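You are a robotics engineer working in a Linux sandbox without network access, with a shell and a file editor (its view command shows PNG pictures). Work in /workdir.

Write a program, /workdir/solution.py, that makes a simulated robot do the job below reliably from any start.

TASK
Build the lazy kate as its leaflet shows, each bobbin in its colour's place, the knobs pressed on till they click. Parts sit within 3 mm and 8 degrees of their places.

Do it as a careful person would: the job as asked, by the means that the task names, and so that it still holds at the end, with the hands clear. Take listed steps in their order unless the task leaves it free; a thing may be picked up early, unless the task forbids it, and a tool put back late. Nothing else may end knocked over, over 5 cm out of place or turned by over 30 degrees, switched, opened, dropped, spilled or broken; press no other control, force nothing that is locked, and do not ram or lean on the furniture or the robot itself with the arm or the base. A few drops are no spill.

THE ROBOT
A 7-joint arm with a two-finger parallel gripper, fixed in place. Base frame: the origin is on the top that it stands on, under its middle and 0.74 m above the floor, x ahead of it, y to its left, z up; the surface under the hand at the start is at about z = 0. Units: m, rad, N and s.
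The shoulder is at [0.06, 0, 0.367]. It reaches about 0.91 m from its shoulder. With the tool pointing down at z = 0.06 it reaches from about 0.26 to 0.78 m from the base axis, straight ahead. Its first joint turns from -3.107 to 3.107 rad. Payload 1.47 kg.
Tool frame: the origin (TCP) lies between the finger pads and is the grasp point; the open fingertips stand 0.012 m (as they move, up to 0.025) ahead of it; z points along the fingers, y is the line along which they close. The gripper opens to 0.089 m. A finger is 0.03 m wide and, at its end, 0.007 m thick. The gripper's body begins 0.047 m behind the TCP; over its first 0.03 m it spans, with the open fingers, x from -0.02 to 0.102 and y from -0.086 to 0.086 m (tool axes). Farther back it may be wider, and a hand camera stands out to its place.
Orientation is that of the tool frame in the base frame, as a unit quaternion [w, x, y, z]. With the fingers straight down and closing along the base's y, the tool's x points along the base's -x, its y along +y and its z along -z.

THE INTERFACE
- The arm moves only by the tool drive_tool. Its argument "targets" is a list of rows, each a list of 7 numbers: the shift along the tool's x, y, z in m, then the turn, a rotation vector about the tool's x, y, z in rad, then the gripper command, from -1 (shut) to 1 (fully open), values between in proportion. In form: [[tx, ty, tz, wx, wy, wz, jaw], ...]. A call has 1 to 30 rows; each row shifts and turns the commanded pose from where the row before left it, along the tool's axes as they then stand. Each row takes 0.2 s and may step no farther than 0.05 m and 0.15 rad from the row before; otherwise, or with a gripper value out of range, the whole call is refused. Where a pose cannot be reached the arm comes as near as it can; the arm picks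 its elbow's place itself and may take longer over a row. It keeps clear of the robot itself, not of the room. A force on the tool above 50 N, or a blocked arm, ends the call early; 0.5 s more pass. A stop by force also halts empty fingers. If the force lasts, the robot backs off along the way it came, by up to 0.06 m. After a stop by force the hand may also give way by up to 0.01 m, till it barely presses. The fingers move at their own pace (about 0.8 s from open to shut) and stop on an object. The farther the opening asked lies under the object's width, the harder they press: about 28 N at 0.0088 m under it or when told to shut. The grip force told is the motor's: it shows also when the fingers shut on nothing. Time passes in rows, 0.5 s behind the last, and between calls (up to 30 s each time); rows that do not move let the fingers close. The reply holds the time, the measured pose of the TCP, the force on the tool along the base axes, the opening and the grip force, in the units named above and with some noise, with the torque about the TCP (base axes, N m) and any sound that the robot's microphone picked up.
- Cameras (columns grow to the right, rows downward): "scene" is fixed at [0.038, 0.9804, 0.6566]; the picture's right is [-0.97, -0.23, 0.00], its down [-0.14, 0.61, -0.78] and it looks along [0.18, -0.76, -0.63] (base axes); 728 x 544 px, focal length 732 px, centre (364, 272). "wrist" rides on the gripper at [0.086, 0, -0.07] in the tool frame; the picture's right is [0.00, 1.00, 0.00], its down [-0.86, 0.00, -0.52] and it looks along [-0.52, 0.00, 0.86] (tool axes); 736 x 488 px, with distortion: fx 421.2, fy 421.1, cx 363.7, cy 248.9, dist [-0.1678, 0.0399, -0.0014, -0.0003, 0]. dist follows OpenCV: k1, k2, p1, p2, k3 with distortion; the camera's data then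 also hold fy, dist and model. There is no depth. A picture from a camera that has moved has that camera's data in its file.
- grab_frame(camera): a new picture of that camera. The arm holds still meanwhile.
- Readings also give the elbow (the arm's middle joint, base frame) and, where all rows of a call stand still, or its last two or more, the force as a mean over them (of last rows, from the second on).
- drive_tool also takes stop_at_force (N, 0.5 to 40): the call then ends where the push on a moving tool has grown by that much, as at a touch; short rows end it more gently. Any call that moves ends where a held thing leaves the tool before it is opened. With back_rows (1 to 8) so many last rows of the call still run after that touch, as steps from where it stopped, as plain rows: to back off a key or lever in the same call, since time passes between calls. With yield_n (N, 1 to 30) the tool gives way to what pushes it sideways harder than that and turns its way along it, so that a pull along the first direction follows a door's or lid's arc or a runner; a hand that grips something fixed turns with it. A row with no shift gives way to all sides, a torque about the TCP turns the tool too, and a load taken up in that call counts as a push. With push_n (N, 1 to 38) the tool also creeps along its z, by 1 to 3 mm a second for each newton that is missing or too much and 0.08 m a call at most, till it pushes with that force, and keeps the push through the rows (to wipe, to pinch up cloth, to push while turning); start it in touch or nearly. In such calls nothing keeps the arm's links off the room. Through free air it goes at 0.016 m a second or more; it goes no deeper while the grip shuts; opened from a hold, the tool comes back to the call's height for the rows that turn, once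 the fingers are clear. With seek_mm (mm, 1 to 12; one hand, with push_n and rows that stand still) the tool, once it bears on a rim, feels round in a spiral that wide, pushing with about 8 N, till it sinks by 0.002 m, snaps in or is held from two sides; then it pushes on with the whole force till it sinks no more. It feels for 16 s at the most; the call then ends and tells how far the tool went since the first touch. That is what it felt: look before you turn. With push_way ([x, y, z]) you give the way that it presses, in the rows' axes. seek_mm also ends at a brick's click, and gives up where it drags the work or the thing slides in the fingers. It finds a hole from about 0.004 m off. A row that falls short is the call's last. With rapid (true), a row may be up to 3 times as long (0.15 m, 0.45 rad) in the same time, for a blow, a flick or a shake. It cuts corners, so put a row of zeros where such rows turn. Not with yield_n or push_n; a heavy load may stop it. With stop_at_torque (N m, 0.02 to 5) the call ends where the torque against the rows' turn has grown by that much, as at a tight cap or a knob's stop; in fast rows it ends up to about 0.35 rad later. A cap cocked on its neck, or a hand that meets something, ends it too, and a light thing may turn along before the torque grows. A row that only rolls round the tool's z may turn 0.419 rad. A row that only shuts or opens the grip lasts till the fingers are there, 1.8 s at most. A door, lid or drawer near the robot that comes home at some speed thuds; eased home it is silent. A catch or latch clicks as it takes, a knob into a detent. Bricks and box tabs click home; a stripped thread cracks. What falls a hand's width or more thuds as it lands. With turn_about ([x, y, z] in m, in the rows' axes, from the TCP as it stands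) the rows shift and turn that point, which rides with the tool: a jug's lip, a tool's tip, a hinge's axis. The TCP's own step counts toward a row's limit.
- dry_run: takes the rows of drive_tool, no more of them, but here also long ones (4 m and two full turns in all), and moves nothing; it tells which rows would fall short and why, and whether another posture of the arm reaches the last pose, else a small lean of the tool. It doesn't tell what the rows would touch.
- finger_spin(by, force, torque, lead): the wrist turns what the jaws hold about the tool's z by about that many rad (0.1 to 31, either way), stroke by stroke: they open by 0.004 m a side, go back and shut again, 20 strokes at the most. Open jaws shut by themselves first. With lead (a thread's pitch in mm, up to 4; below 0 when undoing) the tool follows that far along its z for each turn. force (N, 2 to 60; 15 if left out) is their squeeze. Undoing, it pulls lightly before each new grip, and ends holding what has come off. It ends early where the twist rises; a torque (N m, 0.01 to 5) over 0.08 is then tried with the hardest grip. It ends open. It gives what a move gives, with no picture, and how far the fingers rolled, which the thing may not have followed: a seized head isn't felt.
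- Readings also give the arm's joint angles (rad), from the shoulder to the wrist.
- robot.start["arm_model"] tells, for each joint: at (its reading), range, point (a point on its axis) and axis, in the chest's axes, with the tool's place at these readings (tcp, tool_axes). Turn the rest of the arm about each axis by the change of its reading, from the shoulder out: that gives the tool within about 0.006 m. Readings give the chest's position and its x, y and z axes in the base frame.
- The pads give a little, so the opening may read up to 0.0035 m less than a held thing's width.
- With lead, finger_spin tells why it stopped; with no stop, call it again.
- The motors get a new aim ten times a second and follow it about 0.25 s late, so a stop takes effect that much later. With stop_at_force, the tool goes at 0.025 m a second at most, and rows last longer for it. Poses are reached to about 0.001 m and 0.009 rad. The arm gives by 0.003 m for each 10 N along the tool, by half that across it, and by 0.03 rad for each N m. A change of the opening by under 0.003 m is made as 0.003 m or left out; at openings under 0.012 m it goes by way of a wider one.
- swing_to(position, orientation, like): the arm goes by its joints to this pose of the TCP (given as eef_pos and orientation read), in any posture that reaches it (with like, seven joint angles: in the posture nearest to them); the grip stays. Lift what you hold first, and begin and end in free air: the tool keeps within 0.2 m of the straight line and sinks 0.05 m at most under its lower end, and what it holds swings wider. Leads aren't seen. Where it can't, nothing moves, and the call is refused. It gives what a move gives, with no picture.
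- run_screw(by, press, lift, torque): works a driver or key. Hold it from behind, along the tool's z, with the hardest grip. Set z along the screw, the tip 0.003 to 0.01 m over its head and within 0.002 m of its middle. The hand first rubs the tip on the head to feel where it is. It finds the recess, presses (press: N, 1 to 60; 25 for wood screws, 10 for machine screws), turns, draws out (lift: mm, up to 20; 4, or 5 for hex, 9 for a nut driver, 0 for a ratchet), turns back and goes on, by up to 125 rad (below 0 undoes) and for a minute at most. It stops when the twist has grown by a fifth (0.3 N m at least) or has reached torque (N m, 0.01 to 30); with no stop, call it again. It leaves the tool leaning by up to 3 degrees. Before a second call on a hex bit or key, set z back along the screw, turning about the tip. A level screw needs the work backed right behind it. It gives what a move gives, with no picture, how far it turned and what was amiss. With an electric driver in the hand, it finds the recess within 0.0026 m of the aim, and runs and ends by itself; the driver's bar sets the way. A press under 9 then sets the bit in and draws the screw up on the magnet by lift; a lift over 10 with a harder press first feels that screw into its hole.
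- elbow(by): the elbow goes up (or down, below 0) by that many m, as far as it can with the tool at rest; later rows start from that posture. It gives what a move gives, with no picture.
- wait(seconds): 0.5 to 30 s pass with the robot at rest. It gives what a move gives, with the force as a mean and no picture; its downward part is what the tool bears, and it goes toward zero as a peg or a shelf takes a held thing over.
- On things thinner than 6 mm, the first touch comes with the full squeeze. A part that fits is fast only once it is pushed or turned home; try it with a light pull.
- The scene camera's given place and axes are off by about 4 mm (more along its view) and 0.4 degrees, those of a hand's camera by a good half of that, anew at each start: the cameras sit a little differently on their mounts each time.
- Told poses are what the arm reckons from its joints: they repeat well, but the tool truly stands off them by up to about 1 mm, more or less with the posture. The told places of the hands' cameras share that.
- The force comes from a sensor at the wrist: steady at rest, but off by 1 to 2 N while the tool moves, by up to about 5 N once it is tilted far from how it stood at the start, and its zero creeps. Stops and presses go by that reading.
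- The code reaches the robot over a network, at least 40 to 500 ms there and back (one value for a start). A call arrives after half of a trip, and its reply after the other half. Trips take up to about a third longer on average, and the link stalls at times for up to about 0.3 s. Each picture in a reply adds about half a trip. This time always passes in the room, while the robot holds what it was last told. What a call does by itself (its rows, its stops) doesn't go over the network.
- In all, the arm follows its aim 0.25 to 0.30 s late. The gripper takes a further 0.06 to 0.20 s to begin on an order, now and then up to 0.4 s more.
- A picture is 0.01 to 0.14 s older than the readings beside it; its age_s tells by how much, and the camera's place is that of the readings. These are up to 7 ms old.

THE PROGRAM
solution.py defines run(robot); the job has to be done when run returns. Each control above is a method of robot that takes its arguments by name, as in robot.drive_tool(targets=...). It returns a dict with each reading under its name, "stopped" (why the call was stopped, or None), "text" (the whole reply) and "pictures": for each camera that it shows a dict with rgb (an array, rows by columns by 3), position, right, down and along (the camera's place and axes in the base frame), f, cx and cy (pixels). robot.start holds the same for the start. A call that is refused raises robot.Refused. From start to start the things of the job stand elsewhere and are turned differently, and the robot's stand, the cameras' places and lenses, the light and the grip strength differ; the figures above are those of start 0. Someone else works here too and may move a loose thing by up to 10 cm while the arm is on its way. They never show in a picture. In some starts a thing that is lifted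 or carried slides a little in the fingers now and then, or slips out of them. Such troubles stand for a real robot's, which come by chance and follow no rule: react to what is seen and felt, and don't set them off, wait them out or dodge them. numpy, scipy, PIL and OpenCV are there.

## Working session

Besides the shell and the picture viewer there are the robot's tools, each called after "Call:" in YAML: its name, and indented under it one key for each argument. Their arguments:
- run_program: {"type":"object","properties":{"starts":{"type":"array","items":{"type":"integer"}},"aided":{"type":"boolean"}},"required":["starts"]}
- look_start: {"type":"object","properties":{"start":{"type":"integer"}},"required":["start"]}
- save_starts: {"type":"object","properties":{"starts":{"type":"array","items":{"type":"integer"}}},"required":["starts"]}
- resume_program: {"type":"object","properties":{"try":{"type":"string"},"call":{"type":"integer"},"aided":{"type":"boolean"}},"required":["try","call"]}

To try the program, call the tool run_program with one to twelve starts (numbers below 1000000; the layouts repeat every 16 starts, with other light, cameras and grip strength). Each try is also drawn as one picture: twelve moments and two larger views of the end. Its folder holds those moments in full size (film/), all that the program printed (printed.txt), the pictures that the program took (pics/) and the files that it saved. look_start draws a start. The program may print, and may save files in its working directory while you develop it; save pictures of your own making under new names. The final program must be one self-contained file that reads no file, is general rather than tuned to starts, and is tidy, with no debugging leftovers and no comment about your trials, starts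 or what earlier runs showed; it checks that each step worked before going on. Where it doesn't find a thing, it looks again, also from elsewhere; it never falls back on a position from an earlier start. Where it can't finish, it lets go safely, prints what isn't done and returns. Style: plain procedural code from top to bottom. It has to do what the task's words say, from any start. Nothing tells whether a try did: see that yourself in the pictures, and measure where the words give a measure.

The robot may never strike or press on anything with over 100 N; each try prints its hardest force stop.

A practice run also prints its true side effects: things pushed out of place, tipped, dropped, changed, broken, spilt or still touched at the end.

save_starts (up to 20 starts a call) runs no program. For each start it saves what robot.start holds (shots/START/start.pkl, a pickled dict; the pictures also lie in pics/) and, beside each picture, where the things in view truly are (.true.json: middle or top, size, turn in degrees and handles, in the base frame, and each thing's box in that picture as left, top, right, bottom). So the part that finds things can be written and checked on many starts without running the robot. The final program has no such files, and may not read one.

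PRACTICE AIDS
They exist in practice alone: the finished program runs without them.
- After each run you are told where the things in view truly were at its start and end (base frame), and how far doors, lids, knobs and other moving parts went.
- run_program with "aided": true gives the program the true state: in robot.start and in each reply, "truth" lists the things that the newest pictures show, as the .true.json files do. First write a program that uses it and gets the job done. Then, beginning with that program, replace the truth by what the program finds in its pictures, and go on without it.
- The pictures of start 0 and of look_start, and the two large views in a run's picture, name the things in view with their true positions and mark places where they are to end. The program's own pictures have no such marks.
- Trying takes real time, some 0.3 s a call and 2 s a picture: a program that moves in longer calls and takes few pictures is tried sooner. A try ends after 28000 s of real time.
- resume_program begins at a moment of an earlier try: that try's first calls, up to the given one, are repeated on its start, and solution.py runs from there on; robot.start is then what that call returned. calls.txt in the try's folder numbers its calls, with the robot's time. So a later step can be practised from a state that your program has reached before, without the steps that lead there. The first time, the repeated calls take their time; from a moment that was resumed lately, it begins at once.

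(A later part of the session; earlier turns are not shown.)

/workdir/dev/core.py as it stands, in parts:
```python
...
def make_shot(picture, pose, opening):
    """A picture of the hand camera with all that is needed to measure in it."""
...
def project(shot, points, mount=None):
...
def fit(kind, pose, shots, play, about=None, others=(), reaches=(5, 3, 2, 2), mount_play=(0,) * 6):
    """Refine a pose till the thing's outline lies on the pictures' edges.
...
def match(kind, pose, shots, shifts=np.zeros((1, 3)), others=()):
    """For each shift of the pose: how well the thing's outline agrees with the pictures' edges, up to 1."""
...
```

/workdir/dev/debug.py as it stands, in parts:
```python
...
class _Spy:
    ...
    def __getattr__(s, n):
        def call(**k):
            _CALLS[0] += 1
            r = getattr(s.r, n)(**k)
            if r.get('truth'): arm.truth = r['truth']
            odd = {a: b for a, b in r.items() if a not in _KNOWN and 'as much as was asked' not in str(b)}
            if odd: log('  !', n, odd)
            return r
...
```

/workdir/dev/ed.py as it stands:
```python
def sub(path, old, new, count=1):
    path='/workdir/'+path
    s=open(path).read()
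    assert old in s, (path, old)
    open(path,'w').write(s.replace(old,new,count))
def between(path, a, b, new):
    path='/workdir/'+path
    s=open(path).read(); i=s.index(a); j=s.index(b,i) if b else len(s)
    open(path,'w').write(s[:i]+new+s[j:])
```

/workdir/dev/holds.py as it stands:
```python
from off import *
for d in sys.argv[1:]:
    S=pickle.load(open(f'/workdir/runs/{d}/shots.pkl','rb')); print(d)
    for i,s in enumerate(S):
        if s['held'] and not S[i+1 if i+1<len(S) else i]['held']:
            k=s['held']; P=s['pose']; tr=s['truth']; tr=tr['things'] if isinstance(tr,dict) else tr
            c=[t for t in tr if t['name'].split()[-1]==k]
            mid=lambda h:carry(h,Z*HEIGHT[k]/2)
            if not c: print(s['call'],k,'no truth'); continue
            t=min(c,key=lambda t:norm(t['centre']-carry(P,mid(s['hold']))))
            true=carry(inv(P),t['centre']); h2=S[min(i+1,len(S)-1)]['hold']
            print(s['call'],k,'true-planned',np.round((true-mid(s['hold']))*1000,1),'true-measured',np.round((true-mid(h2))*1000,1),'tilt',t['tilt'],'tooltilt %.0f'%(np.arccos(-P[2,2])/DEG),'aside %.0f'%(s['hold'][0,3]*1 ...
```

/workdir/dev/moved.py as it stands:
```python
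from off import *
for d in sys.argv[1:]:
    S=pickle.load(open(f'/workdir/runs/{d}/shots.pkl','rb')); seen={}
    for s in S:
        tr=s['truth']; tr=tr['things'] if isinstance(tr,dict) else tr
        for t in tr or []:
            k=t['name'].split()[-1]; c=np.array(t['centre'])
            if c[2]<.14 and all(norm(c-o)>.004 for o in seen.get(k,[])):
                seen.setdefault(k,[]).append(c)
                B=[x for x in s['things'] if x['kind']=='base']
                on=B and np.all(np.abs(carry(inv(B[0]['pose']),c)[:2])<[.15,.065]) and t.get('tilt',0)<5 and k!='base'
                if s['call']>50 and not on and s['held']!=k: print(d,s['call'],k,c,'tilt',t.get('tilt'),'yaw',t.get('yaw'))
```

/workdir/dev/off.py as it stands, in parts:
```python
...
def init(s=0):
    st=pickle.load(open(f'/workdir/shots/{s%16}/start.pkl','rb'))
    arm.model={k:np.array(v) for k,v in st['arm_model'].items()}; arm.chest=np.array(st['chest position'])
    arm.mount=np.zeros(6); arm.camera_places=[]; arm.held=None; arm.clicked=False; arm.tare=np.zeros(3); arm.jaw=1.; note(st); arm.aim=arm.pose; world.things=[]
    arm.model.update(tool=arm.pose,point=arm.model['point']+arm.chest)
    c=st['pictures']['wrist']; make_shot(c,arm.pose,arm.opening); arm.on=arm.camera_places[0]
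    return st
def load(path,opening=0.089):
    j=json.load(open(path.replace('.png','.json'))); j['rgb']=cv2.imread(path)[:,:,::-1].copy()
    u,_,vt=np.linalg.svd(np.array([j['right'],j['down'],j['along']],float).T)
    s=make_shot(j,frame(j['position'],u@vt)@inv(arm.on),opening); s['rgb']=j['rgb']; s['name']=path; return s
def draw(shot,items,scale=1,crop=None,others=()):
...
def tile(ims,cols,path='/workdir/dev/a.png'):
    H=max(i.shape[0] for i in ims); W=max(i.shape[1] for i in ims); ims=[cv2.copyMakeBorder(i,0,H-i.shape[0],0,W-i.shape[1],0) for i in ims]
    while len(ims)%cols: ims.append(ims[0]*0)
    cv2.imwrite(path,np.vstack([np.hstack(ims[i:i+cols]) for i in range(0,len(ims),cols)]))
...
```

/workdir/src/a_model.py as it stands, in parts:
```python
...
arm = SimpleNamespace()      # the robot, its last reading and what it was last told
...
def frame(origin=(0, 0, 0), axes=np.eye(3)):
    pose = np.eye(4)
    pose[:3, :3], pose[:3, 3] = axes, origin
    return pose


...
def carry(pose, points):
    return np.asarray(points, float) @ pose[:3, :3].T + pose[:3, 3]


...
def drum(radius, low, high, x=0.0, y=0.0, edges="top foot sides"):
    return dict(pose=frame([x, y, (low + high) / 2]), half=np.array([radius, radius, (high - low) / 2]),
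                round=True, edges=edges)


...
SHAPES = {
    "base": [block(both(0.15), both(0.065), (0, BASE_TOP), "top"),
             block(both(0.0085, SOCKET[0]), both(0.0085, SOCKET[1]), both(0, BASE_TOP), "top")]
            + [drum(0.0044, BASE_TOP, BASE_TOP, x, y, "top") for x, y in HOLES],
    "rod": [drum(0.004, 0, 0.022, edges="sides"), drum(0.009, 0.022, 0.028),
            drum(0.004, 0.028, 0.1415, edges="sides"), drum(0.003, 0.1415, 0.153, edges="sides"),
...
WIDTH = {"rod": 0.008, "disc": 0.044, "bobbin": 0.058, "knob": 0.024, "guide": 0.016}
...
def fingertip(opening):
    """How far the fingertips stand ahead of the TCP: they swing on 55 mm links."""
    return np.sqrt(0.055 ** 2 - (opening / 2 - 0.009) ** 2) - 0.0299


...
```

```bash
cd /workdir && sed -n '/STEP/,$p' runs/012_start0/log.txt | cut -c1-110 | head -30; echo; for s in 7 13 5; do echo "== $s: probes $(grep -c 'probe' runs/012_start$s/log.txt)"; grep '  !\|TROUBLE\|refused\|other post\|leg driven\|pressed' runs/012_start$s/log.txt | sed 's/out of reach, approached as far as the arm can/OOR/' | cut -c1-150 | head -14; done; cd dev; python3 holds.py 012_start0 012_start5 | cut -c1-120; python3 moved.py 012_start0 012_start7 012_start13 012_start5
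```

```text
[76 155s] STEP ('rod', 0)
[76 155s] plan 0.00
[80 163s] locate rod 0.79 [-0.49, -0.04, 0.0]
[92 185s] hold kept 0.73 [-0.23, -0.64, 0.09] [0.05, -0.08, 0.0]
[92 185s] hold slid 0.84 [3.34, -0.68, -4.01] [0.09, 3.82, -0.0]
[92 185s] locate base 0.96 [0.1, -0.16, 0.0]
[96 195s] probe False [0.33, 0.19, 2.43]
[100 200s] probe False [-0.58, 0.11, 2.52]
[104 205s] probe False [0.32, -0.69, 2.42]
[108 210s] probe False [1.33, 0.99, 2.33]
[112 216s] probe False [-0.07, 1.29, 2.33]
[116 221s] probe False [-0.37, -0.21, 2.43]
[120 226s] probe False [2.03, 0.79, 2.33]
[124 232s] probe False [-0.67, -1.01, 2.13]
[128 237s] probe False [1.23, -0.71, 1.93]
[132 242s] probe False [-0.07, 0.89, 2.13]
[136 247s] probe False [-1.67, 0.39, 1.93]
[140 252s] probe False [-0.17, -1.51, 1.83]
[141 254s] TROUBLE a rod did not go in
[143 257s] STEP ('rod', 0)
[147 262s] hold kept 0.59 [-4.04, -0.19, -0.18] [0.08, -0.8, 0.0]
[147 262s] hold slid 0.80 [-6.72, -0.26, -1.16] [0.15, -0.77, -0.0]
[147 262s] locate base 0.95 [0.15, 0.17, 0.0]
[150 270s] probe False [0.35, 0.37, 3.2]
[154 275s] probe False [-0.27, -0.5, 3.0]
[157 279s] probe False [-0.48, 0.49, 2.92]
[161 284s] probe False [1.32, -0.71, 2.92]
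[164 288s] probe False [-0.75, -0.23, 2.6]
[167 292s] probe False [0.33, -1.03, 2.72]
[170 296s] probe False [0.82, 1.39, 2.42]

== 7: probes 24
[8 8s] refused it found no way there; nothing moved
[9 8s] refused it found no way there; nothing moved
[10 8s] refused it found no way there; nothing moved
[12 9s] refused it found no way there; nothing moved
[13 9s] refused it found no way there; nothing moved
[14 9s] refused it found no way there; nothing moved
[15 9s] refused it found no way there; nothing moved
[15 9s] leg driven
[17 11s] refused it found no way there; nothing moved
[18 11s] refused it found no way there; nothing moved
[19 11s] refused it found no way there; nothing moved
[19 11s] leg driven
[21 12s] refused it found no way there; nothing moved
[21 12s] leg driven
== 13: probes 13
[8 8s] refused it found no way there; nothing moved
[9 8s] refused it found no way there; nothing moved
[10 8s] refused it found no way there; nothing moved
[12 10s] refused it found no way there; nothing moved
[13 10s] refused it found no way there; nothing moved
[14 10s] refused it found no way there; nothing moved
[15 10s] refused it found no way there; nothing moved
[15 10s] leg driven
[17 12s] refused it found no way there; nothing moved
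[18 12s] refused it found no way there; nothing moved
[19 12s] refused it found no way there; nothing moved
[19 12s] leg driven
[21 14s] refused it found no way there; nothing moved
[21 14s] leg driven
== 5: probes 35
[8 13s] refused it found no way there; nothing moved
[9 13s] refused it found no way there; nothing moved
[10 13s] refused it found no way there; nothing moved
[12 16s] refused it found no way there; nothing moved
[13 16s] refused it found no way there; nothing moved
[14 16s] refused it found no way there; nothing moved
[15 16s] refused it found no way there; nothing moved
[15 16s] leg driven
[17 20s] refused it found no way there; nothing moved
[18 20s] refused it found no way there; nothing moved
[19 20s] refused it found no way there; nothing moved
[19 20s] leg driven
[21 23s] refused it found no way there; nothing moved
[21 23s] leg driven
012_start0
012_start5
79 rod true-planned [ 1.3 -0.5 -0.5] true-measured [ 1.1 -0.5 -0.5] tilt 0 tooltilt 0 aside 0 open 8.0
102 rod true-planned [ 1.7  0.  -0.2] true-measured [ 1.6  0.3 -0.1] tilt 0 tooltilt 0 aside -0 open 8.0
124 rod true-planned [ 0.7 -0.2 -0. ] true-measured [ 0.9 -0.2  0.3] tilt 0 tooltilt 0 aside 1 open 8.0
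145 disc true-planned [ 1.1 -0.2 -0. ] true-measured [ 1.  -0.1  0.3] tilt 0 tooltilt 0 aside 0 open 42.3
167 disc true-planned [ 0.7 -0.  -0.2] true-measured [ 1.2 -0.1  0.2] tilt 0 tooltilt 0 aside -0 open 42.3
189 disc true-planned [-0.  -0.2  0. ] true-measured [ 0.9 -0.1  0.3] tilt 0 tooltilt 0 aside -0 open 44.0
210 bobbin true-planned [ 1.1 -0.1  0.1] true-measured [ 1.  -0.3  0.3] tilt 0 tooltilt 0 aside -0 open 56.4
228 bobbin true-planned [ 1.1 -0.5 -0.3] true-measured [ 1.4 -0.5  0.1] tilt 0 tooltilt 0 aside -1 open 57.6
304 bobbin true-planned [ 5.4 -0.5 -1.6] true-measured [ 5.3 -0.4 -1.3] tilt 0 tooltilt 3 aside -8 open 57.1
361 knob true-planned [ 0.3 -0.5  0.3] true-measured [ 1.2 -0.5 -0.1] tilt 0 tooltilt 0 aside -0 open 23.6
389 knob true-planned [ 1.5 -0.4  0.2] true-measured [ 1.4 -0.4 -0.2] tilt 0 tooltilt 0 aside -1 open 23.6
413 knob true-planned [-0.1 -0.4  0. ] true-measured [ 1.3 -0.4 -0.2] tilt 0 tooltilt 0 aside 11 open 24.0
443 guide true-planned [ 1.8 -0.5  0.1] true-measured [ 1.9 -0.5  0.2] tilt 0 tooltilt 10 aside 12 open 17.2
012_start13 378 guide [ 0.318 -0.082  0.064] tilt 0 yaw -135.0
```

```bash
cd /workdir && grep -h 'hold ' runs/012_start{5,7,13}/log.txt | cut -c1-75 | paste - - | awk '{print}' | sed 's/hold //g; s/, -\?0\.0\]/]/g' | cut -c1-140; cat > dev/t15.py <<'E'
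from off import *
d=sys.argv[1]; init(0); S=pickle.load(open(f'/workdir/runs/{d}/shots.pkl','rb')); ims=[]
for c in map(int,sys.argv[2:]):
    i=[s['call'] for s in S].index(c); s=S[i]; arm.mount=s['mount']
    sh=load(f'/workdir/runs/{d}/pics/{c:03d}_wrist.png',s['opening'])
    P=sh['tool']; k=s['held']
    a=draw(sh,[],2); b=draw(sh,[(k,P@s['hold'])],2); e=draw(sh,[(k,P@S[min(i+1,len(S)-1)]['hold'])],2)
    ims+=[x[250:976,470:1000] for x in (a,b,e)]
tile(ims,3)
E
cd dev && python3 t15.py 012_start0 92
```

```text
[79 191s] kept 0.79 [0.3, 0.09, 0.03] [-0.07, 0.09]	[79 191s] slid 0.81 [1.14, 0.13, -1.92] [-0.09, 0.16]
[102 237s] kept 0.77 [0.18, -0.63, -0.09] [0.25, 0.07]	[102 237s] slid 0.76 [3.29, -0.6, -5.18] [0.22, 1.86]
[124 279s] kept 0.79 [0.04, 0.2, -0.26] [-0.13, 0.13]	[124 279s] slid 0.79 [0.03, 0.21, -0.32] [-0.14, 0.09]
[145 318s] kept 0.84 [0.1, -0.03, -0.26] [-0.02, -0.02]	[145 318s] slid 0.84 [0.15, -0.03, -0.32] [-0.04, 0.02]
[167 359s] kept 0.88 [-0.45, 0.07, -0.38] [-0.02, -0.12]	[167 359s] slid 0.88 [-0.41, 0.07, -0.44] [-0.05, -0.14]
[189 402s] kept 0.90 [-0.9, -0.03, -0.31] [0.0, -0.18]	[189 402s] slid 0.90 [-0.91, -0.03, -0.31] [0.0, -0.21]
[210 442s] kept 0.81 [0.41, 0.19, -0.19] [-0.08, 0.4]	[210 442s] slid 0.81 [0.44, 0.2, -0.2] [-0.08, 0.41]
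[228 482s] kept 0.75 [0.15, 0.12, -0.4] [-0.1, 0.48]	[228 482s] slid 0.75 [0.18, 0.12, -0.41] [-0.1, 0.54]
[250 526s] kept 0.73 [0.02, 0.05, -0.42] [-0.02, 0.42]	[250 526s] slid 0.81 [-8.71, -0.08, 1.53] [0.01, -3.23]
[304 610s] kept 0.76 [-1.3, -0.26, -0.44] [0.2, -1.64]	[304 610s] slid 0.76 [4.93, -0.12, -2.33] [0.18, 0.71]
[361 712s] kept 0.86 [-1.02, 0.04, 0.39] [0.0, -0.2]	[361 712s] slid 0.86 [-1.15, 0.04, 0.51] [0.0, -0.25]
[389 770s] kept 0.77 [0.01, 0.02, 0.38] [0.01, -0.18]	[389 770s] slid 0.77 [0.28, 0.01, -0.04] [-0.0, -0.49]
[413 824s] kept 0.82 [-1.47, 0.02, 0.23] [-0.02, -0.31]	[413 824s] slid 0.82 [-1.54, 0.02, 0.3] [-0.04, -0.4]
[443 891s] kept 0.94 [0.1, 0.16, -0.2] [-0.1, 0.28]	[443 891s] slid 0.94 [0.1, 0.17, -0.16] [-0.13, 0.33]
[126 165s] kept 0.80 [2.18, -1.18, 0.21] [0.1, 0.44]	[126 165s] slid 0.80 [2.21, -1.14, 0.27] [0.02, 0.46]
[147 200s] kept 0.72 [2.03, -1.33, 0.09] [0.12, 0.35]	[147 200s] slid 0.73 [2.04, -1.36, 0.11] [0.11, 0.17]
[175 246s] kept 0.80 [1.91, -1.25, -0.03] [0.15, 0.31]	[175 246s] slid 0.84 [3.55, -1.22, -1.88] [0.08, 2.22]
[209 292s] kept 0.78 [1.48, -1.06, -0.18] [0.07, -0.23]	[209 292s] slid 0.79 [1.56, -1.11, -0.26] [0.09, -0.23]
[229 328s] kept 0.78 [2.58, -1.01, -0.09] [0.13, -0.14]	[229 328s] slid 0.78 [2.69, -1.09, -0.21] [0.19, -0.13]
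[252 369s] kept 0.78 [2.36, -1.13, -0.04] [0.09, -0.2]	[252 369s] slid 0.78 [2.48, -1.17, -0.16] [0.12, -0.19]
[273 403s] kept 0.84 [-0.73, -1.04, -0.31] [0.01, 0.37]	[273 403s] slid 0.84 [-0.73, -1.06, -0.33] [-0.03, 0.36]
[296 443s] kept 0.80 [0.36, -0.86, -0.74] [-0.04, 0.0]	[296 443s] slid 0.81 [0.36, -0.87, -0.76] [-0.09, -0.0]
[317 481s] kept 0.85 [0.23, -1.67, -0.51] [0.48, 0.05]	[317 481s] slid 0.85 [0.26, -1.72, -0.54] [0.51, 0.05]
[339 521s] kept 0.21 [0.58, 0.2, 0.2] [-0.0, -0.01]	[339 521s] slid 0.57 [0.4, -0.48, 2.19] [-0.0, -1.99]
[385 586s] kept 0.70 [0.03, -1.03, 0.23] [0.06, -0.18]	[385 586s] slid 0.69 [-0.02, -1.09, 0.26] [0.08, -0.28]
[410 637s] kept 0.75 [0.85, -1.11, 0.67] [0.04, -0.17]	[410 637s] slid 0.76 [0.32, -1.17, 1.15] [0.07, -0.3]
[442 711s] kept 0.90 [1.91, -0.97, -0.73] [0.02, 0.56]	[442 711s] slid 0.94 [1.68, -0.93, -0.43] [-0.05, -0.96]
[101 163s] kept 0.75 [0.79, -0.63, -0.01] [-0.03, 0.23]	[101 163s] slid 0.78 [4.64, -0.56, -4.21] [-0.1, 4.2]
[123 199s] kept 0.76 [1.15, -0.85, 0.01] [0.07, 0.29]	[123 199s] slid 0.79 [3.07, -0.89, -2.09] [0.1, 2.27]
[144 233s] kept 0.81 [0.33, -0.76, -0.09] [-0.0, 0.09]	[144 233s] slid 0.84 [1.82, -0.77, -1.26] [-0.01, 1.93]
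[167 273s] kept 0.84 [-0.2, -0.84, 0.12] [0.1, -0.2]	[167 273s] slid 0.85 [-0.25, -0.87, 0.17] [0.14, -0.3]
[188 312s] kept 0.84 [2.43, -0.76, 0.11] [0.06, -0.31]	[188 312s] slid 0.84 [2.44, -0.8, 0.08] [0.07, -0.4]
[213 359s] kept 0.84 [0.14, -0.9, 0.19] [0.06, -0.22]	[213 359s] slid 0.85 [0.1, -0.92, 0.23] [0.05, -0.33]
[234 392s] kept 0.87 [0.83, -0.92, -0.51] [0.09, 0.42]	[234 392s] slid 0.86 [0.88, -0.96, -0.53] [0.11, 0.45]
[254 429s] kept 0.81 [-0.21, -0.82, -0.23] [0.05, 0.28]	[254 429s] slid 0.81 [-0.08, -0.86, -0.42] [0.03, 0.27]
[274 465s] kept 0.87 [-0.28, -0.7, -0.52] [0.03, -0.0]	[274 465s] slid 0.87 [-0.25, -0.69, -0.54] [0.0, -0.0]
[296 521s] kept 0.78 [-0.47, -0.74, 0.82] [0.07, -0.26]	[296 521s] slid 0.78 [-0.19, -0.8, 0.32] [0.1, -0.57]
[324 582s] kept 0.77 [0.62, -0.7, 0.89] [0.06, -0.17]	[324 582s] slid 0.77 [0.03, -0.75, 1.63] [0.07, -0.2]
[350 648s] kept 0.76 [1.24, -0.66, 0.7] [0.1, -0.09]	[350 648s] slid 0.74 [1.0, -0.77, 0.98] [0.14, -0.26]
[391 727s] kept 0.95 [0.89, -0.47, 0.41] [0.01, 0.33]	[391 727s] slid 0.94 [0.79, -0.44, 0.67] [-0.06, 0.46]Traceback (most recent call last):
  File "/workdir/dev/t15.py", line 5, in <module>
    sh=load(f'/workdir/runs/{d}/pics/{c:03d}_wrist.png',s['opening'])
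  File "/workdir/dev/off.py", line 12, in load
    j=json.load(open(path.replace('.png','.json'))); j['rgb']=cv2.imread(path)[:,:,::-1].copy()
                ~~~~^^^^^^^^^^^^^^^^^^^^^^^^^^^^^^
FileNotFoundError: [Errno 2] No such file or directory: '/workdir/runs/012_start0/pics/092_wrist.json'
```

View /workdir/dev/a.png

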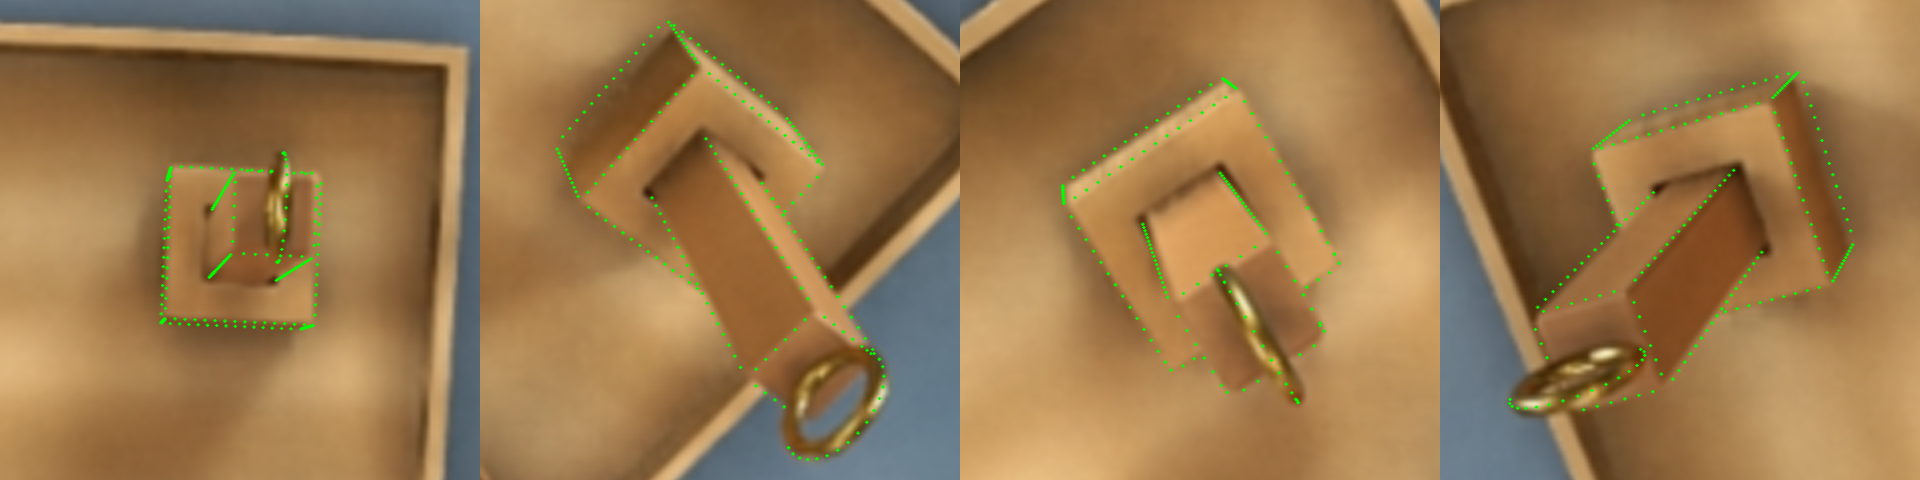

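```bash
cd /workdir/dev && python3 - <<'E'
from ed import *
sub('dev/debug.py','''            _CALLS[0] += 1
            r = getattr(s.r, n)(**k)
''','''            r = getattr(s.r, n)(**k)
            _CALLS[0] += 1
''')
open('/workdir/dev/off.py','a').write('''
def run_shots(d):
    S=pickle.load(open(f'/workdir/runs/{d}/shots.pkl','rb')); F=sorted(glob.glob(f'/workdir/runs/{d}/pics/*_wrist.png'),key=lambda f:int(f.split('/')[-1].split('_')[0]))[-len(S):]
    for s,f in zip(S,F): s['file']=f
    return S
def get(s):
    arm.mount=s['mount']; return load(s['file'],s['opening'])
''')
sub('dev/t15.py',"S=pickle.load(open(f'/workdir/runs/{d}/shots.pkl','rb'))","S=run_shots(d)")
sub('dev/t15.py',"sh=load(f'/workdir/runs/{d}/pics/{c:03d}_wrist.png',s['opening'])","sh=get(s)")
E
python3 t15.py 012_start0 92
```

```text
(no output)
```

View /workdir/dev/a.png

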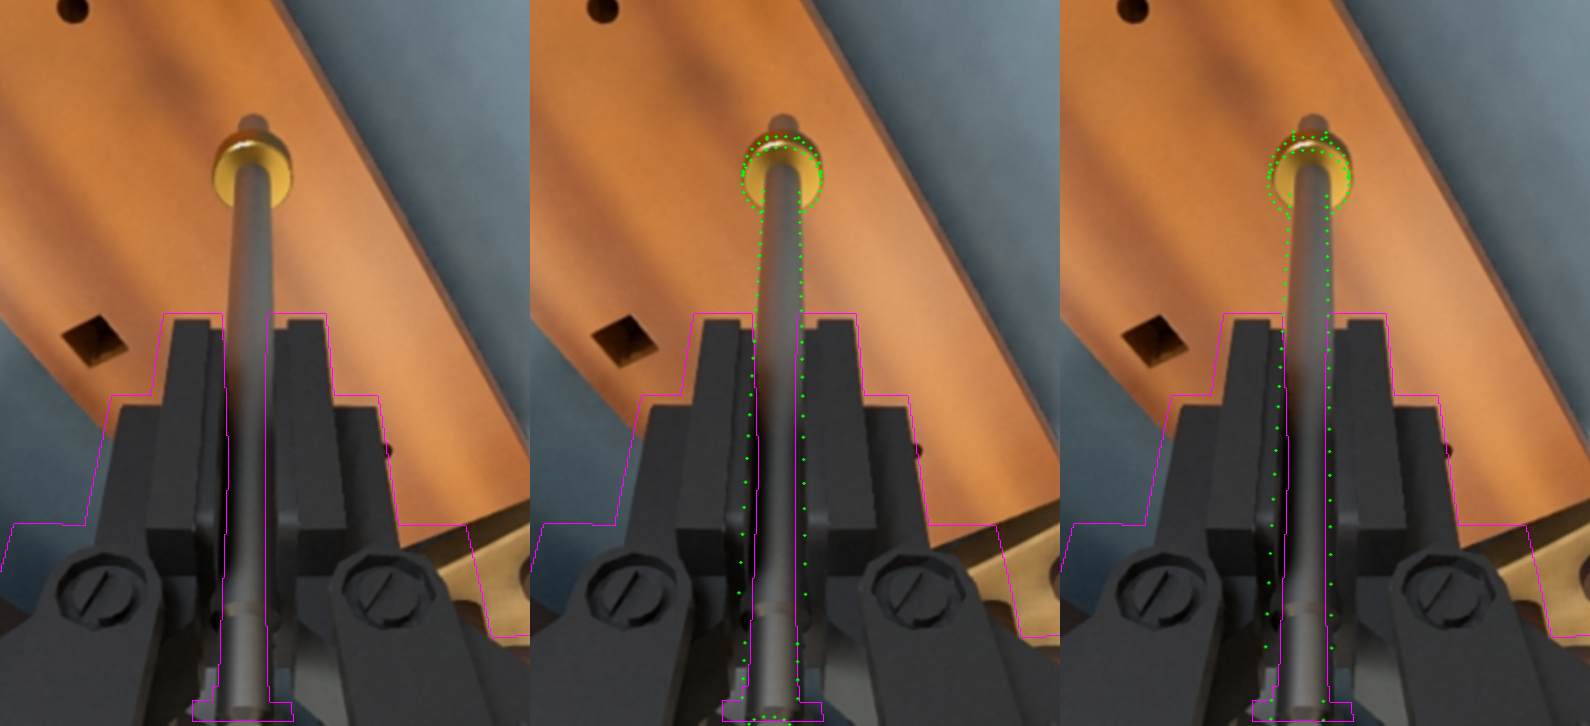

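```bash
cd /workdir/dev && cat > t16.py <<'E'
from off import *
init(0); ims=[]
for d,c,box in (('012_start5',250,(130,606,100,488)),('012_start7',339,(260,470,250,488)),('012_start5',145,(240,490,250,488))):
    S=run_shots(d); i=[s['call'] for s in S].index(c); s=S[i]; sh=get(s); k=s['held']; z=1.6 if k=='bobbin' else 2.6
    im=draw(sh,[(k,sh['tool']@s['hold'])],z); x0,x1,y0,y1=[int(v*z) for v in box]; ims.append(im[y0:y1,x0:x1])
H=max(i.shape[0] for i in ims); cv2.imwrite('a.png',np.hstack([cv2.copyMakeBorder(i,0,H-i.shape[0],0,4,0) for i in ims]))
E
python3 t16.py
```

```text
(no output)
```

View /workdir/dev/a.png

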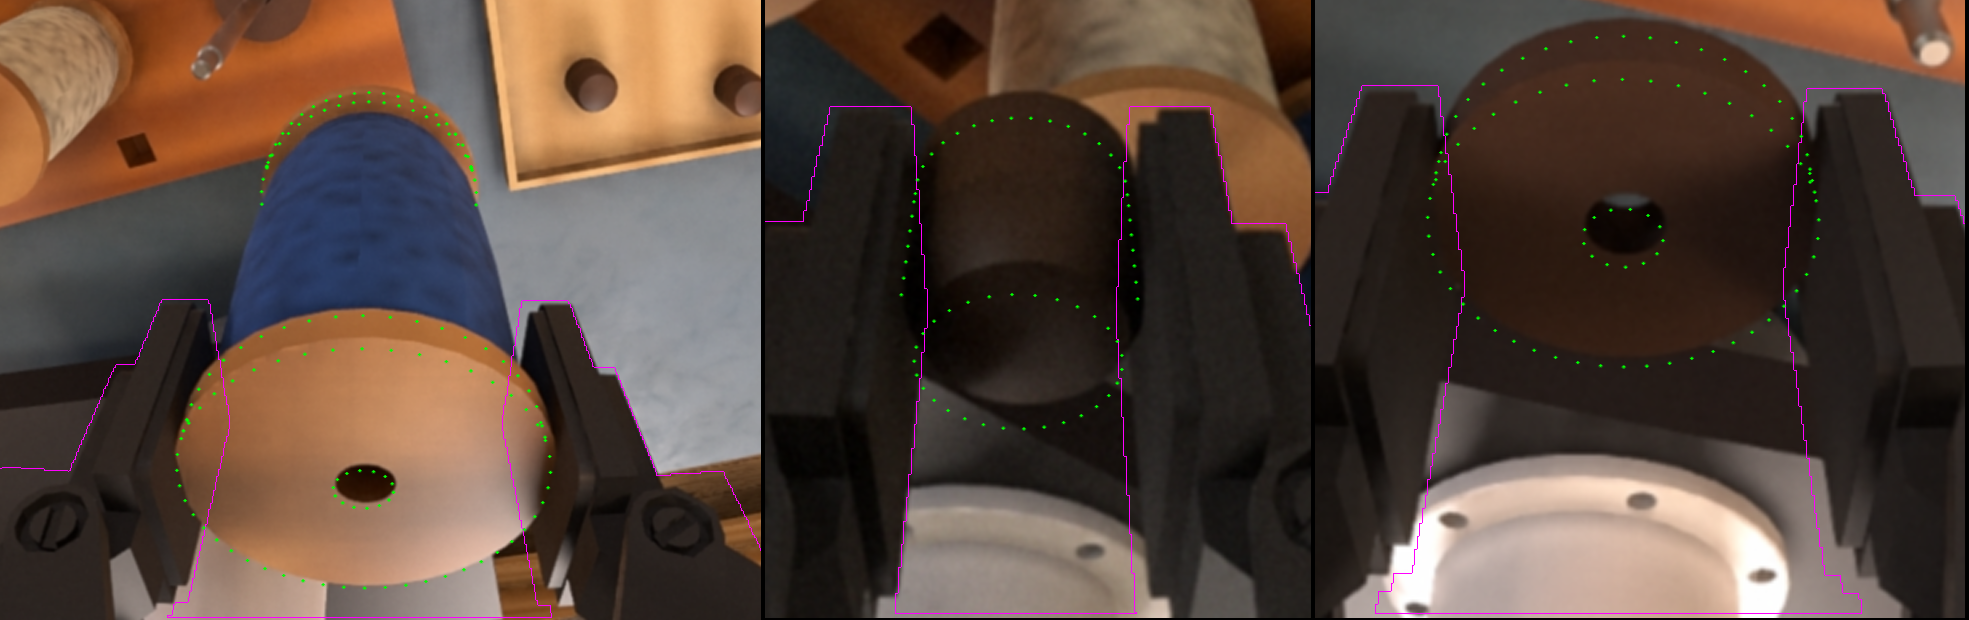

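```bash
cd /workdir/dev && python3 - <<'E'
from ed import *
sub('dev/off.py',"    arm.mount=s['mount']; return load(s['file'],s['opening'])","""    arm.mount=s['mount']; arm.camera_places=[]; arm.held=None
    j=json.load(open(s['file'].replace('.png','.json'))); j['rgb']=cv2.imread(s['file'])[:,:,::-1].copy()
    return make_shot(j,s['pose'],s['opening'])
def held_sets(runs,kind=None):
    for d in runs:
        S=run_shots(d)
        for i,s in enumerate(S):
            if s['held'] and not S[i-1]['held'] and i+1<len(S) and S[i+1]['held'] and kind in (None,s['held']):
                yield d,s,[dict(x,told=inv(x['tool'])@x['told'],load=[]) for x in (get(s),get(S[i+1]))]""")
E
cat > t17.py <<'E'
from off import *
init(0); runs=['012_start5','012_start7','012_start13','011_start0']
kind=sys.argv[1]; ims=[]
exec(open('/tmp/shape.py').read())
for d,s,views in list(held_sets(runs,kind))[::int(sys.argv[2])][:4]:
    arm.mount=s['mount']; pads=frame([0,0,fingertip(WIDTH[kind])-.012])
    h=fit(kind,s['hold'],views,(0.001,0.0004,0.0005,0.004,0.008,0),pads,reaches=(6,4,2,2))
    print(d,s['call'],match(kind,h,views),np.round((h-s['hold'])[:3,3]*1000,2))
    z=float(sys.argv[3]); c=((project(views[0],carry(h,Z*float(sys.argv[4])))+.5)*z).astype(int)
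    im=draw(views[0],[(kind,h)],z); im=cv2.copyMakeBorder(im,240,240,240,240,0); ims.append((np.clip(im[c[1]:c[1]+480,c[0]:c[0]+480]/255.,0,1)**float(sys.argv[5])*255).astype(np.uint8))
tile(ims,4,sys.argv[6])
E
cat > /tmp/shape.py <<'E'
SHAPES['rod']=[drum(0.0032,0,0.001,edges='foot'),drum(0.004,0.001,0.022,edges='foot sides'),drum(0.009,0.022,0.030),drum(0.004,0.030,0.1415,edges='sides'),drum(0.003,0.1415,0.153,edges='sides'),drum(0.0022,0.153,0.154,edges='top')]
SHAPES['bobbin']=[drum(0.029,0,0.007),drum(0.025,0.007,0.093,edges='foot sides'),drum(0.029,0.093,0.1),drum(0.0047,0.1,0.1,edges='top'),drum(0.0047,0,0,edges='foot')]
E
python3 t17.py rod 3 7 0.018 1 /tmp/r1.png; python3 t17.py bobbin 3 3.2 -0.005 1 /tmp/r2.png; python3 t17.py knob 3 3.4 0.012 0.55 /tmp/r3.png; python3 -c "
import cv2,numpy as np
cv2.imwrite('a.png',np.vstack([cv2.imread(f'/tmp/r{i}.png') for i in (1,2,3)]))"
```

```text
012_start5 77 [0.7587948] [ 0.78 -0.3   0.07]
012_start7 124 [0.50888764] [-0.08 -0.99 -0.01]
012_start13 99 [0.74852232] [ 1.14 -0.35  0.24]
011_start0 63 [0.78614782] [ 0.81 -0.51  0.  ]
012_start5 208 [0.65690377] [ 0.38 -0.65 -0.18]
012_start7 271 [0.62360643] [-0.08 -0.82 -0.46]
012_start13 232 [0.72871129] [ 1.08 -0.68 -0.26]
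011_start0 196 [0.72831528] [ 0.3  -0.87 -0.09]
012_start5 359 [0.82634286] [-0.83 -0.42  0.26]
012_start7 337 [0.17465344] [1.21 0.33 0.25]
012_start13 294 [0.81347782] [-0.47 -0.55  0.85]
011_start0 256 [0.7780423] [ 0.68 -1.16  0.44]
```

View /workdir/dev/a.png

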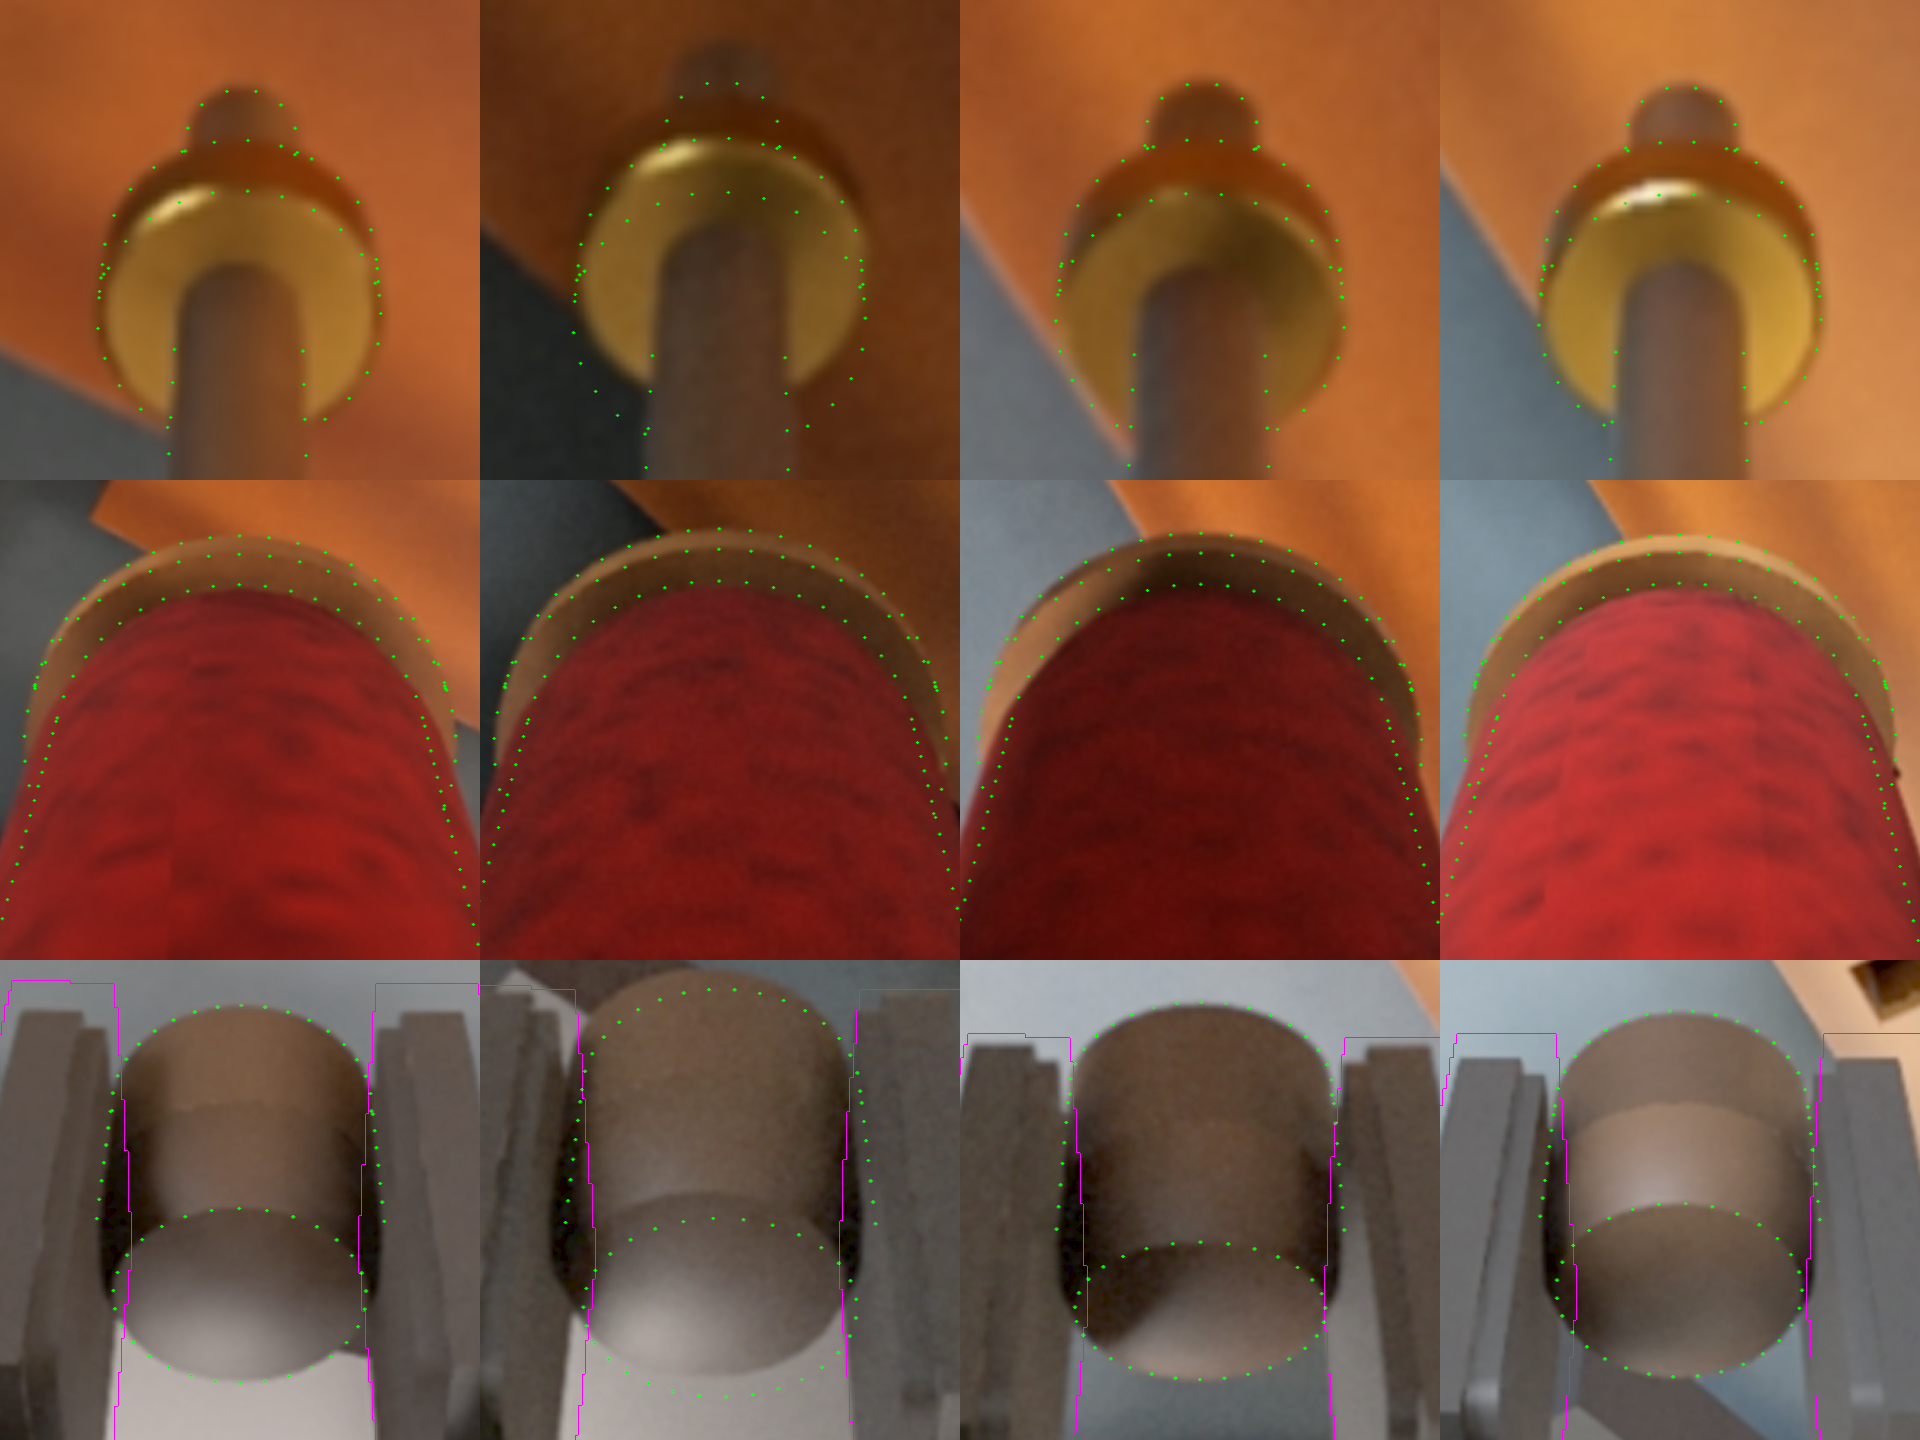

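```bash
cd /workdir; for s in 0 5 7 13; do echo "== $s $(grep mount runs/012_start$s/log.txt | cut -c1-80)"; grep 'refused\|other post\|leg driven\|  !' runs/012_start$s/log.txt | grep -v snap | awk '{print $2,$3}' | uniq -c | awk '{printf "%s%s×%s ", $2,$3,$1}'; echo; grep 'pressed\|touch' runs/012_start$s/log.txt | cut -c1-70; done; grep mount runs/011_start{0,7,13}/log.txt | cut -c1-100; sed -n '1,12p' runs/012_start13/calls.txt
```

```text
== 0 [76 155s] mount [1.5, 1.69, -2.33, -1.61, 0.08, 0.05]
10s]refused×3 12s]refused×4 12s]leg×1 15s]refused×3 15s]leg×1 17s]refused×1 17s]leg×1 88s]refused×1 90s]refused×3 92s]refused×3 92s]leg×1 95s]refused×1 95s]leg×1 
== 5 [63 162s] mount [1.2, 1.94, -2.01, -1.78, 0.82, -1.71]
13s]refused×3 16s]refused×4 16s]leg×1 20s]refused×3 20s]leg×1 23s]refused×1 23s]leg×1 
[372 734s] touch True [0.02, 0.65, 26.44]
[373 738s] pressed 20 True [4.19, 2.25, 25.34] [-0.4, -0.3, 0.6]
[399 791s] touch True [0.07, 0.19, 26.34]
[400 794s] pressed 20 True [5.16, 0.45, 25.54] [-0.1, -0.5, -0.2]
[423 845s] touch True [0.82, 0.45, 26.54]
[424 848s] pressed 20 True [4.66, -1.23, 25.54] [-0.6, -0.8, -0.5]
== 7 [113 143s] mount [1.35, -0.47, 6.73, -5.06, -1.38, -2.94]
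8s]refused×3 9s]refused×4 9s]leg×1 11s]refused×3 11s]leg×1 12s]refused×1 12s]leg×1 81s]refused×3 82s]refused×5 82s]leg×1 84s]refused×5 84s]leg×1 86s]refused×4 86s]leg×1 87s]refused×2 87s]leg×1 88s]refused×6 88s]leg×1 90s]refused×5 90s]leg×1 92s]refused×5 92s]leg×1 94s]refused×4 94s]leg×1 95s]refused×2 95s]leg×1 
[368 560s] touch True [0.07, 0.74, 26.54]
[369 564s] pressed 20 True [3.37, 4.32, 25.14] [0.4, 0.3, 1.3]
[395 603s] touch True [-0.04, -0.35, 25.44]
[421 656s] touch True [0.08, -0.23, 26.44]
[422 659s] pressed 20 True [1.72, -0.12, 25.34] [0.4, 0.3, 2.0]
== 13 [86 139s] mount [0.34, -0.43, 2.28, 1.96, 3.74, -5.62]
8s]refused×3 10s]refused×4 10s]leg×1 12s]refused×3 12s]leg×1 14s]refused×1 14s]leg×1 78s]refused×3 80s]refused×4 82s]refused×5 82s]leg×1 83s]refused×4 83s]leg×1 85s]refused×2 85s]leg×1 267s]other×1 309s]other×1 
[307 539s] touch True [-0.14, -0.32, 26.74]
[308 543s] pressed 20 True [4.05, 1.01, 25.74] [0.4, 0.2, 0.9]
[334 600s] touch True [-0.19, 0.59, 26.34]
[335 603s] pressed 20 True [4.8, 1.33, 25.54] [0.6, 0.0, 0.6]
[360 666s] touch True [0.65, 0.88, 25.34]
runs/011_start0/log.txt:[53 174s] mount [1.44, 1.42, -2.51, -2.41, 0.06, 0.88]
runs/011_start7/log.txt:[57 170s] mount [1.28, -0.36, 6.8, -4.8, -1.48, -2.99]
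runs/011_start13/log.txt:[56 163s] mount [0.4, -0.39, 2.2, 1.94, 3.49, -5.12]
1 1.0 s drive_tool
2 4.8 s swing_to
3 4.9 s grab_frame
4 6.7 s swing_to
5 6.8 s grab_frame
6 8.5 s swing_to
7 8.6 s grab_frame
8 10.1 s swing_to
9 11.9 s drive_tool
10 13.5 s drive_tool
11 14.5 s drive_tool
12 14.6 s grab_frame
```

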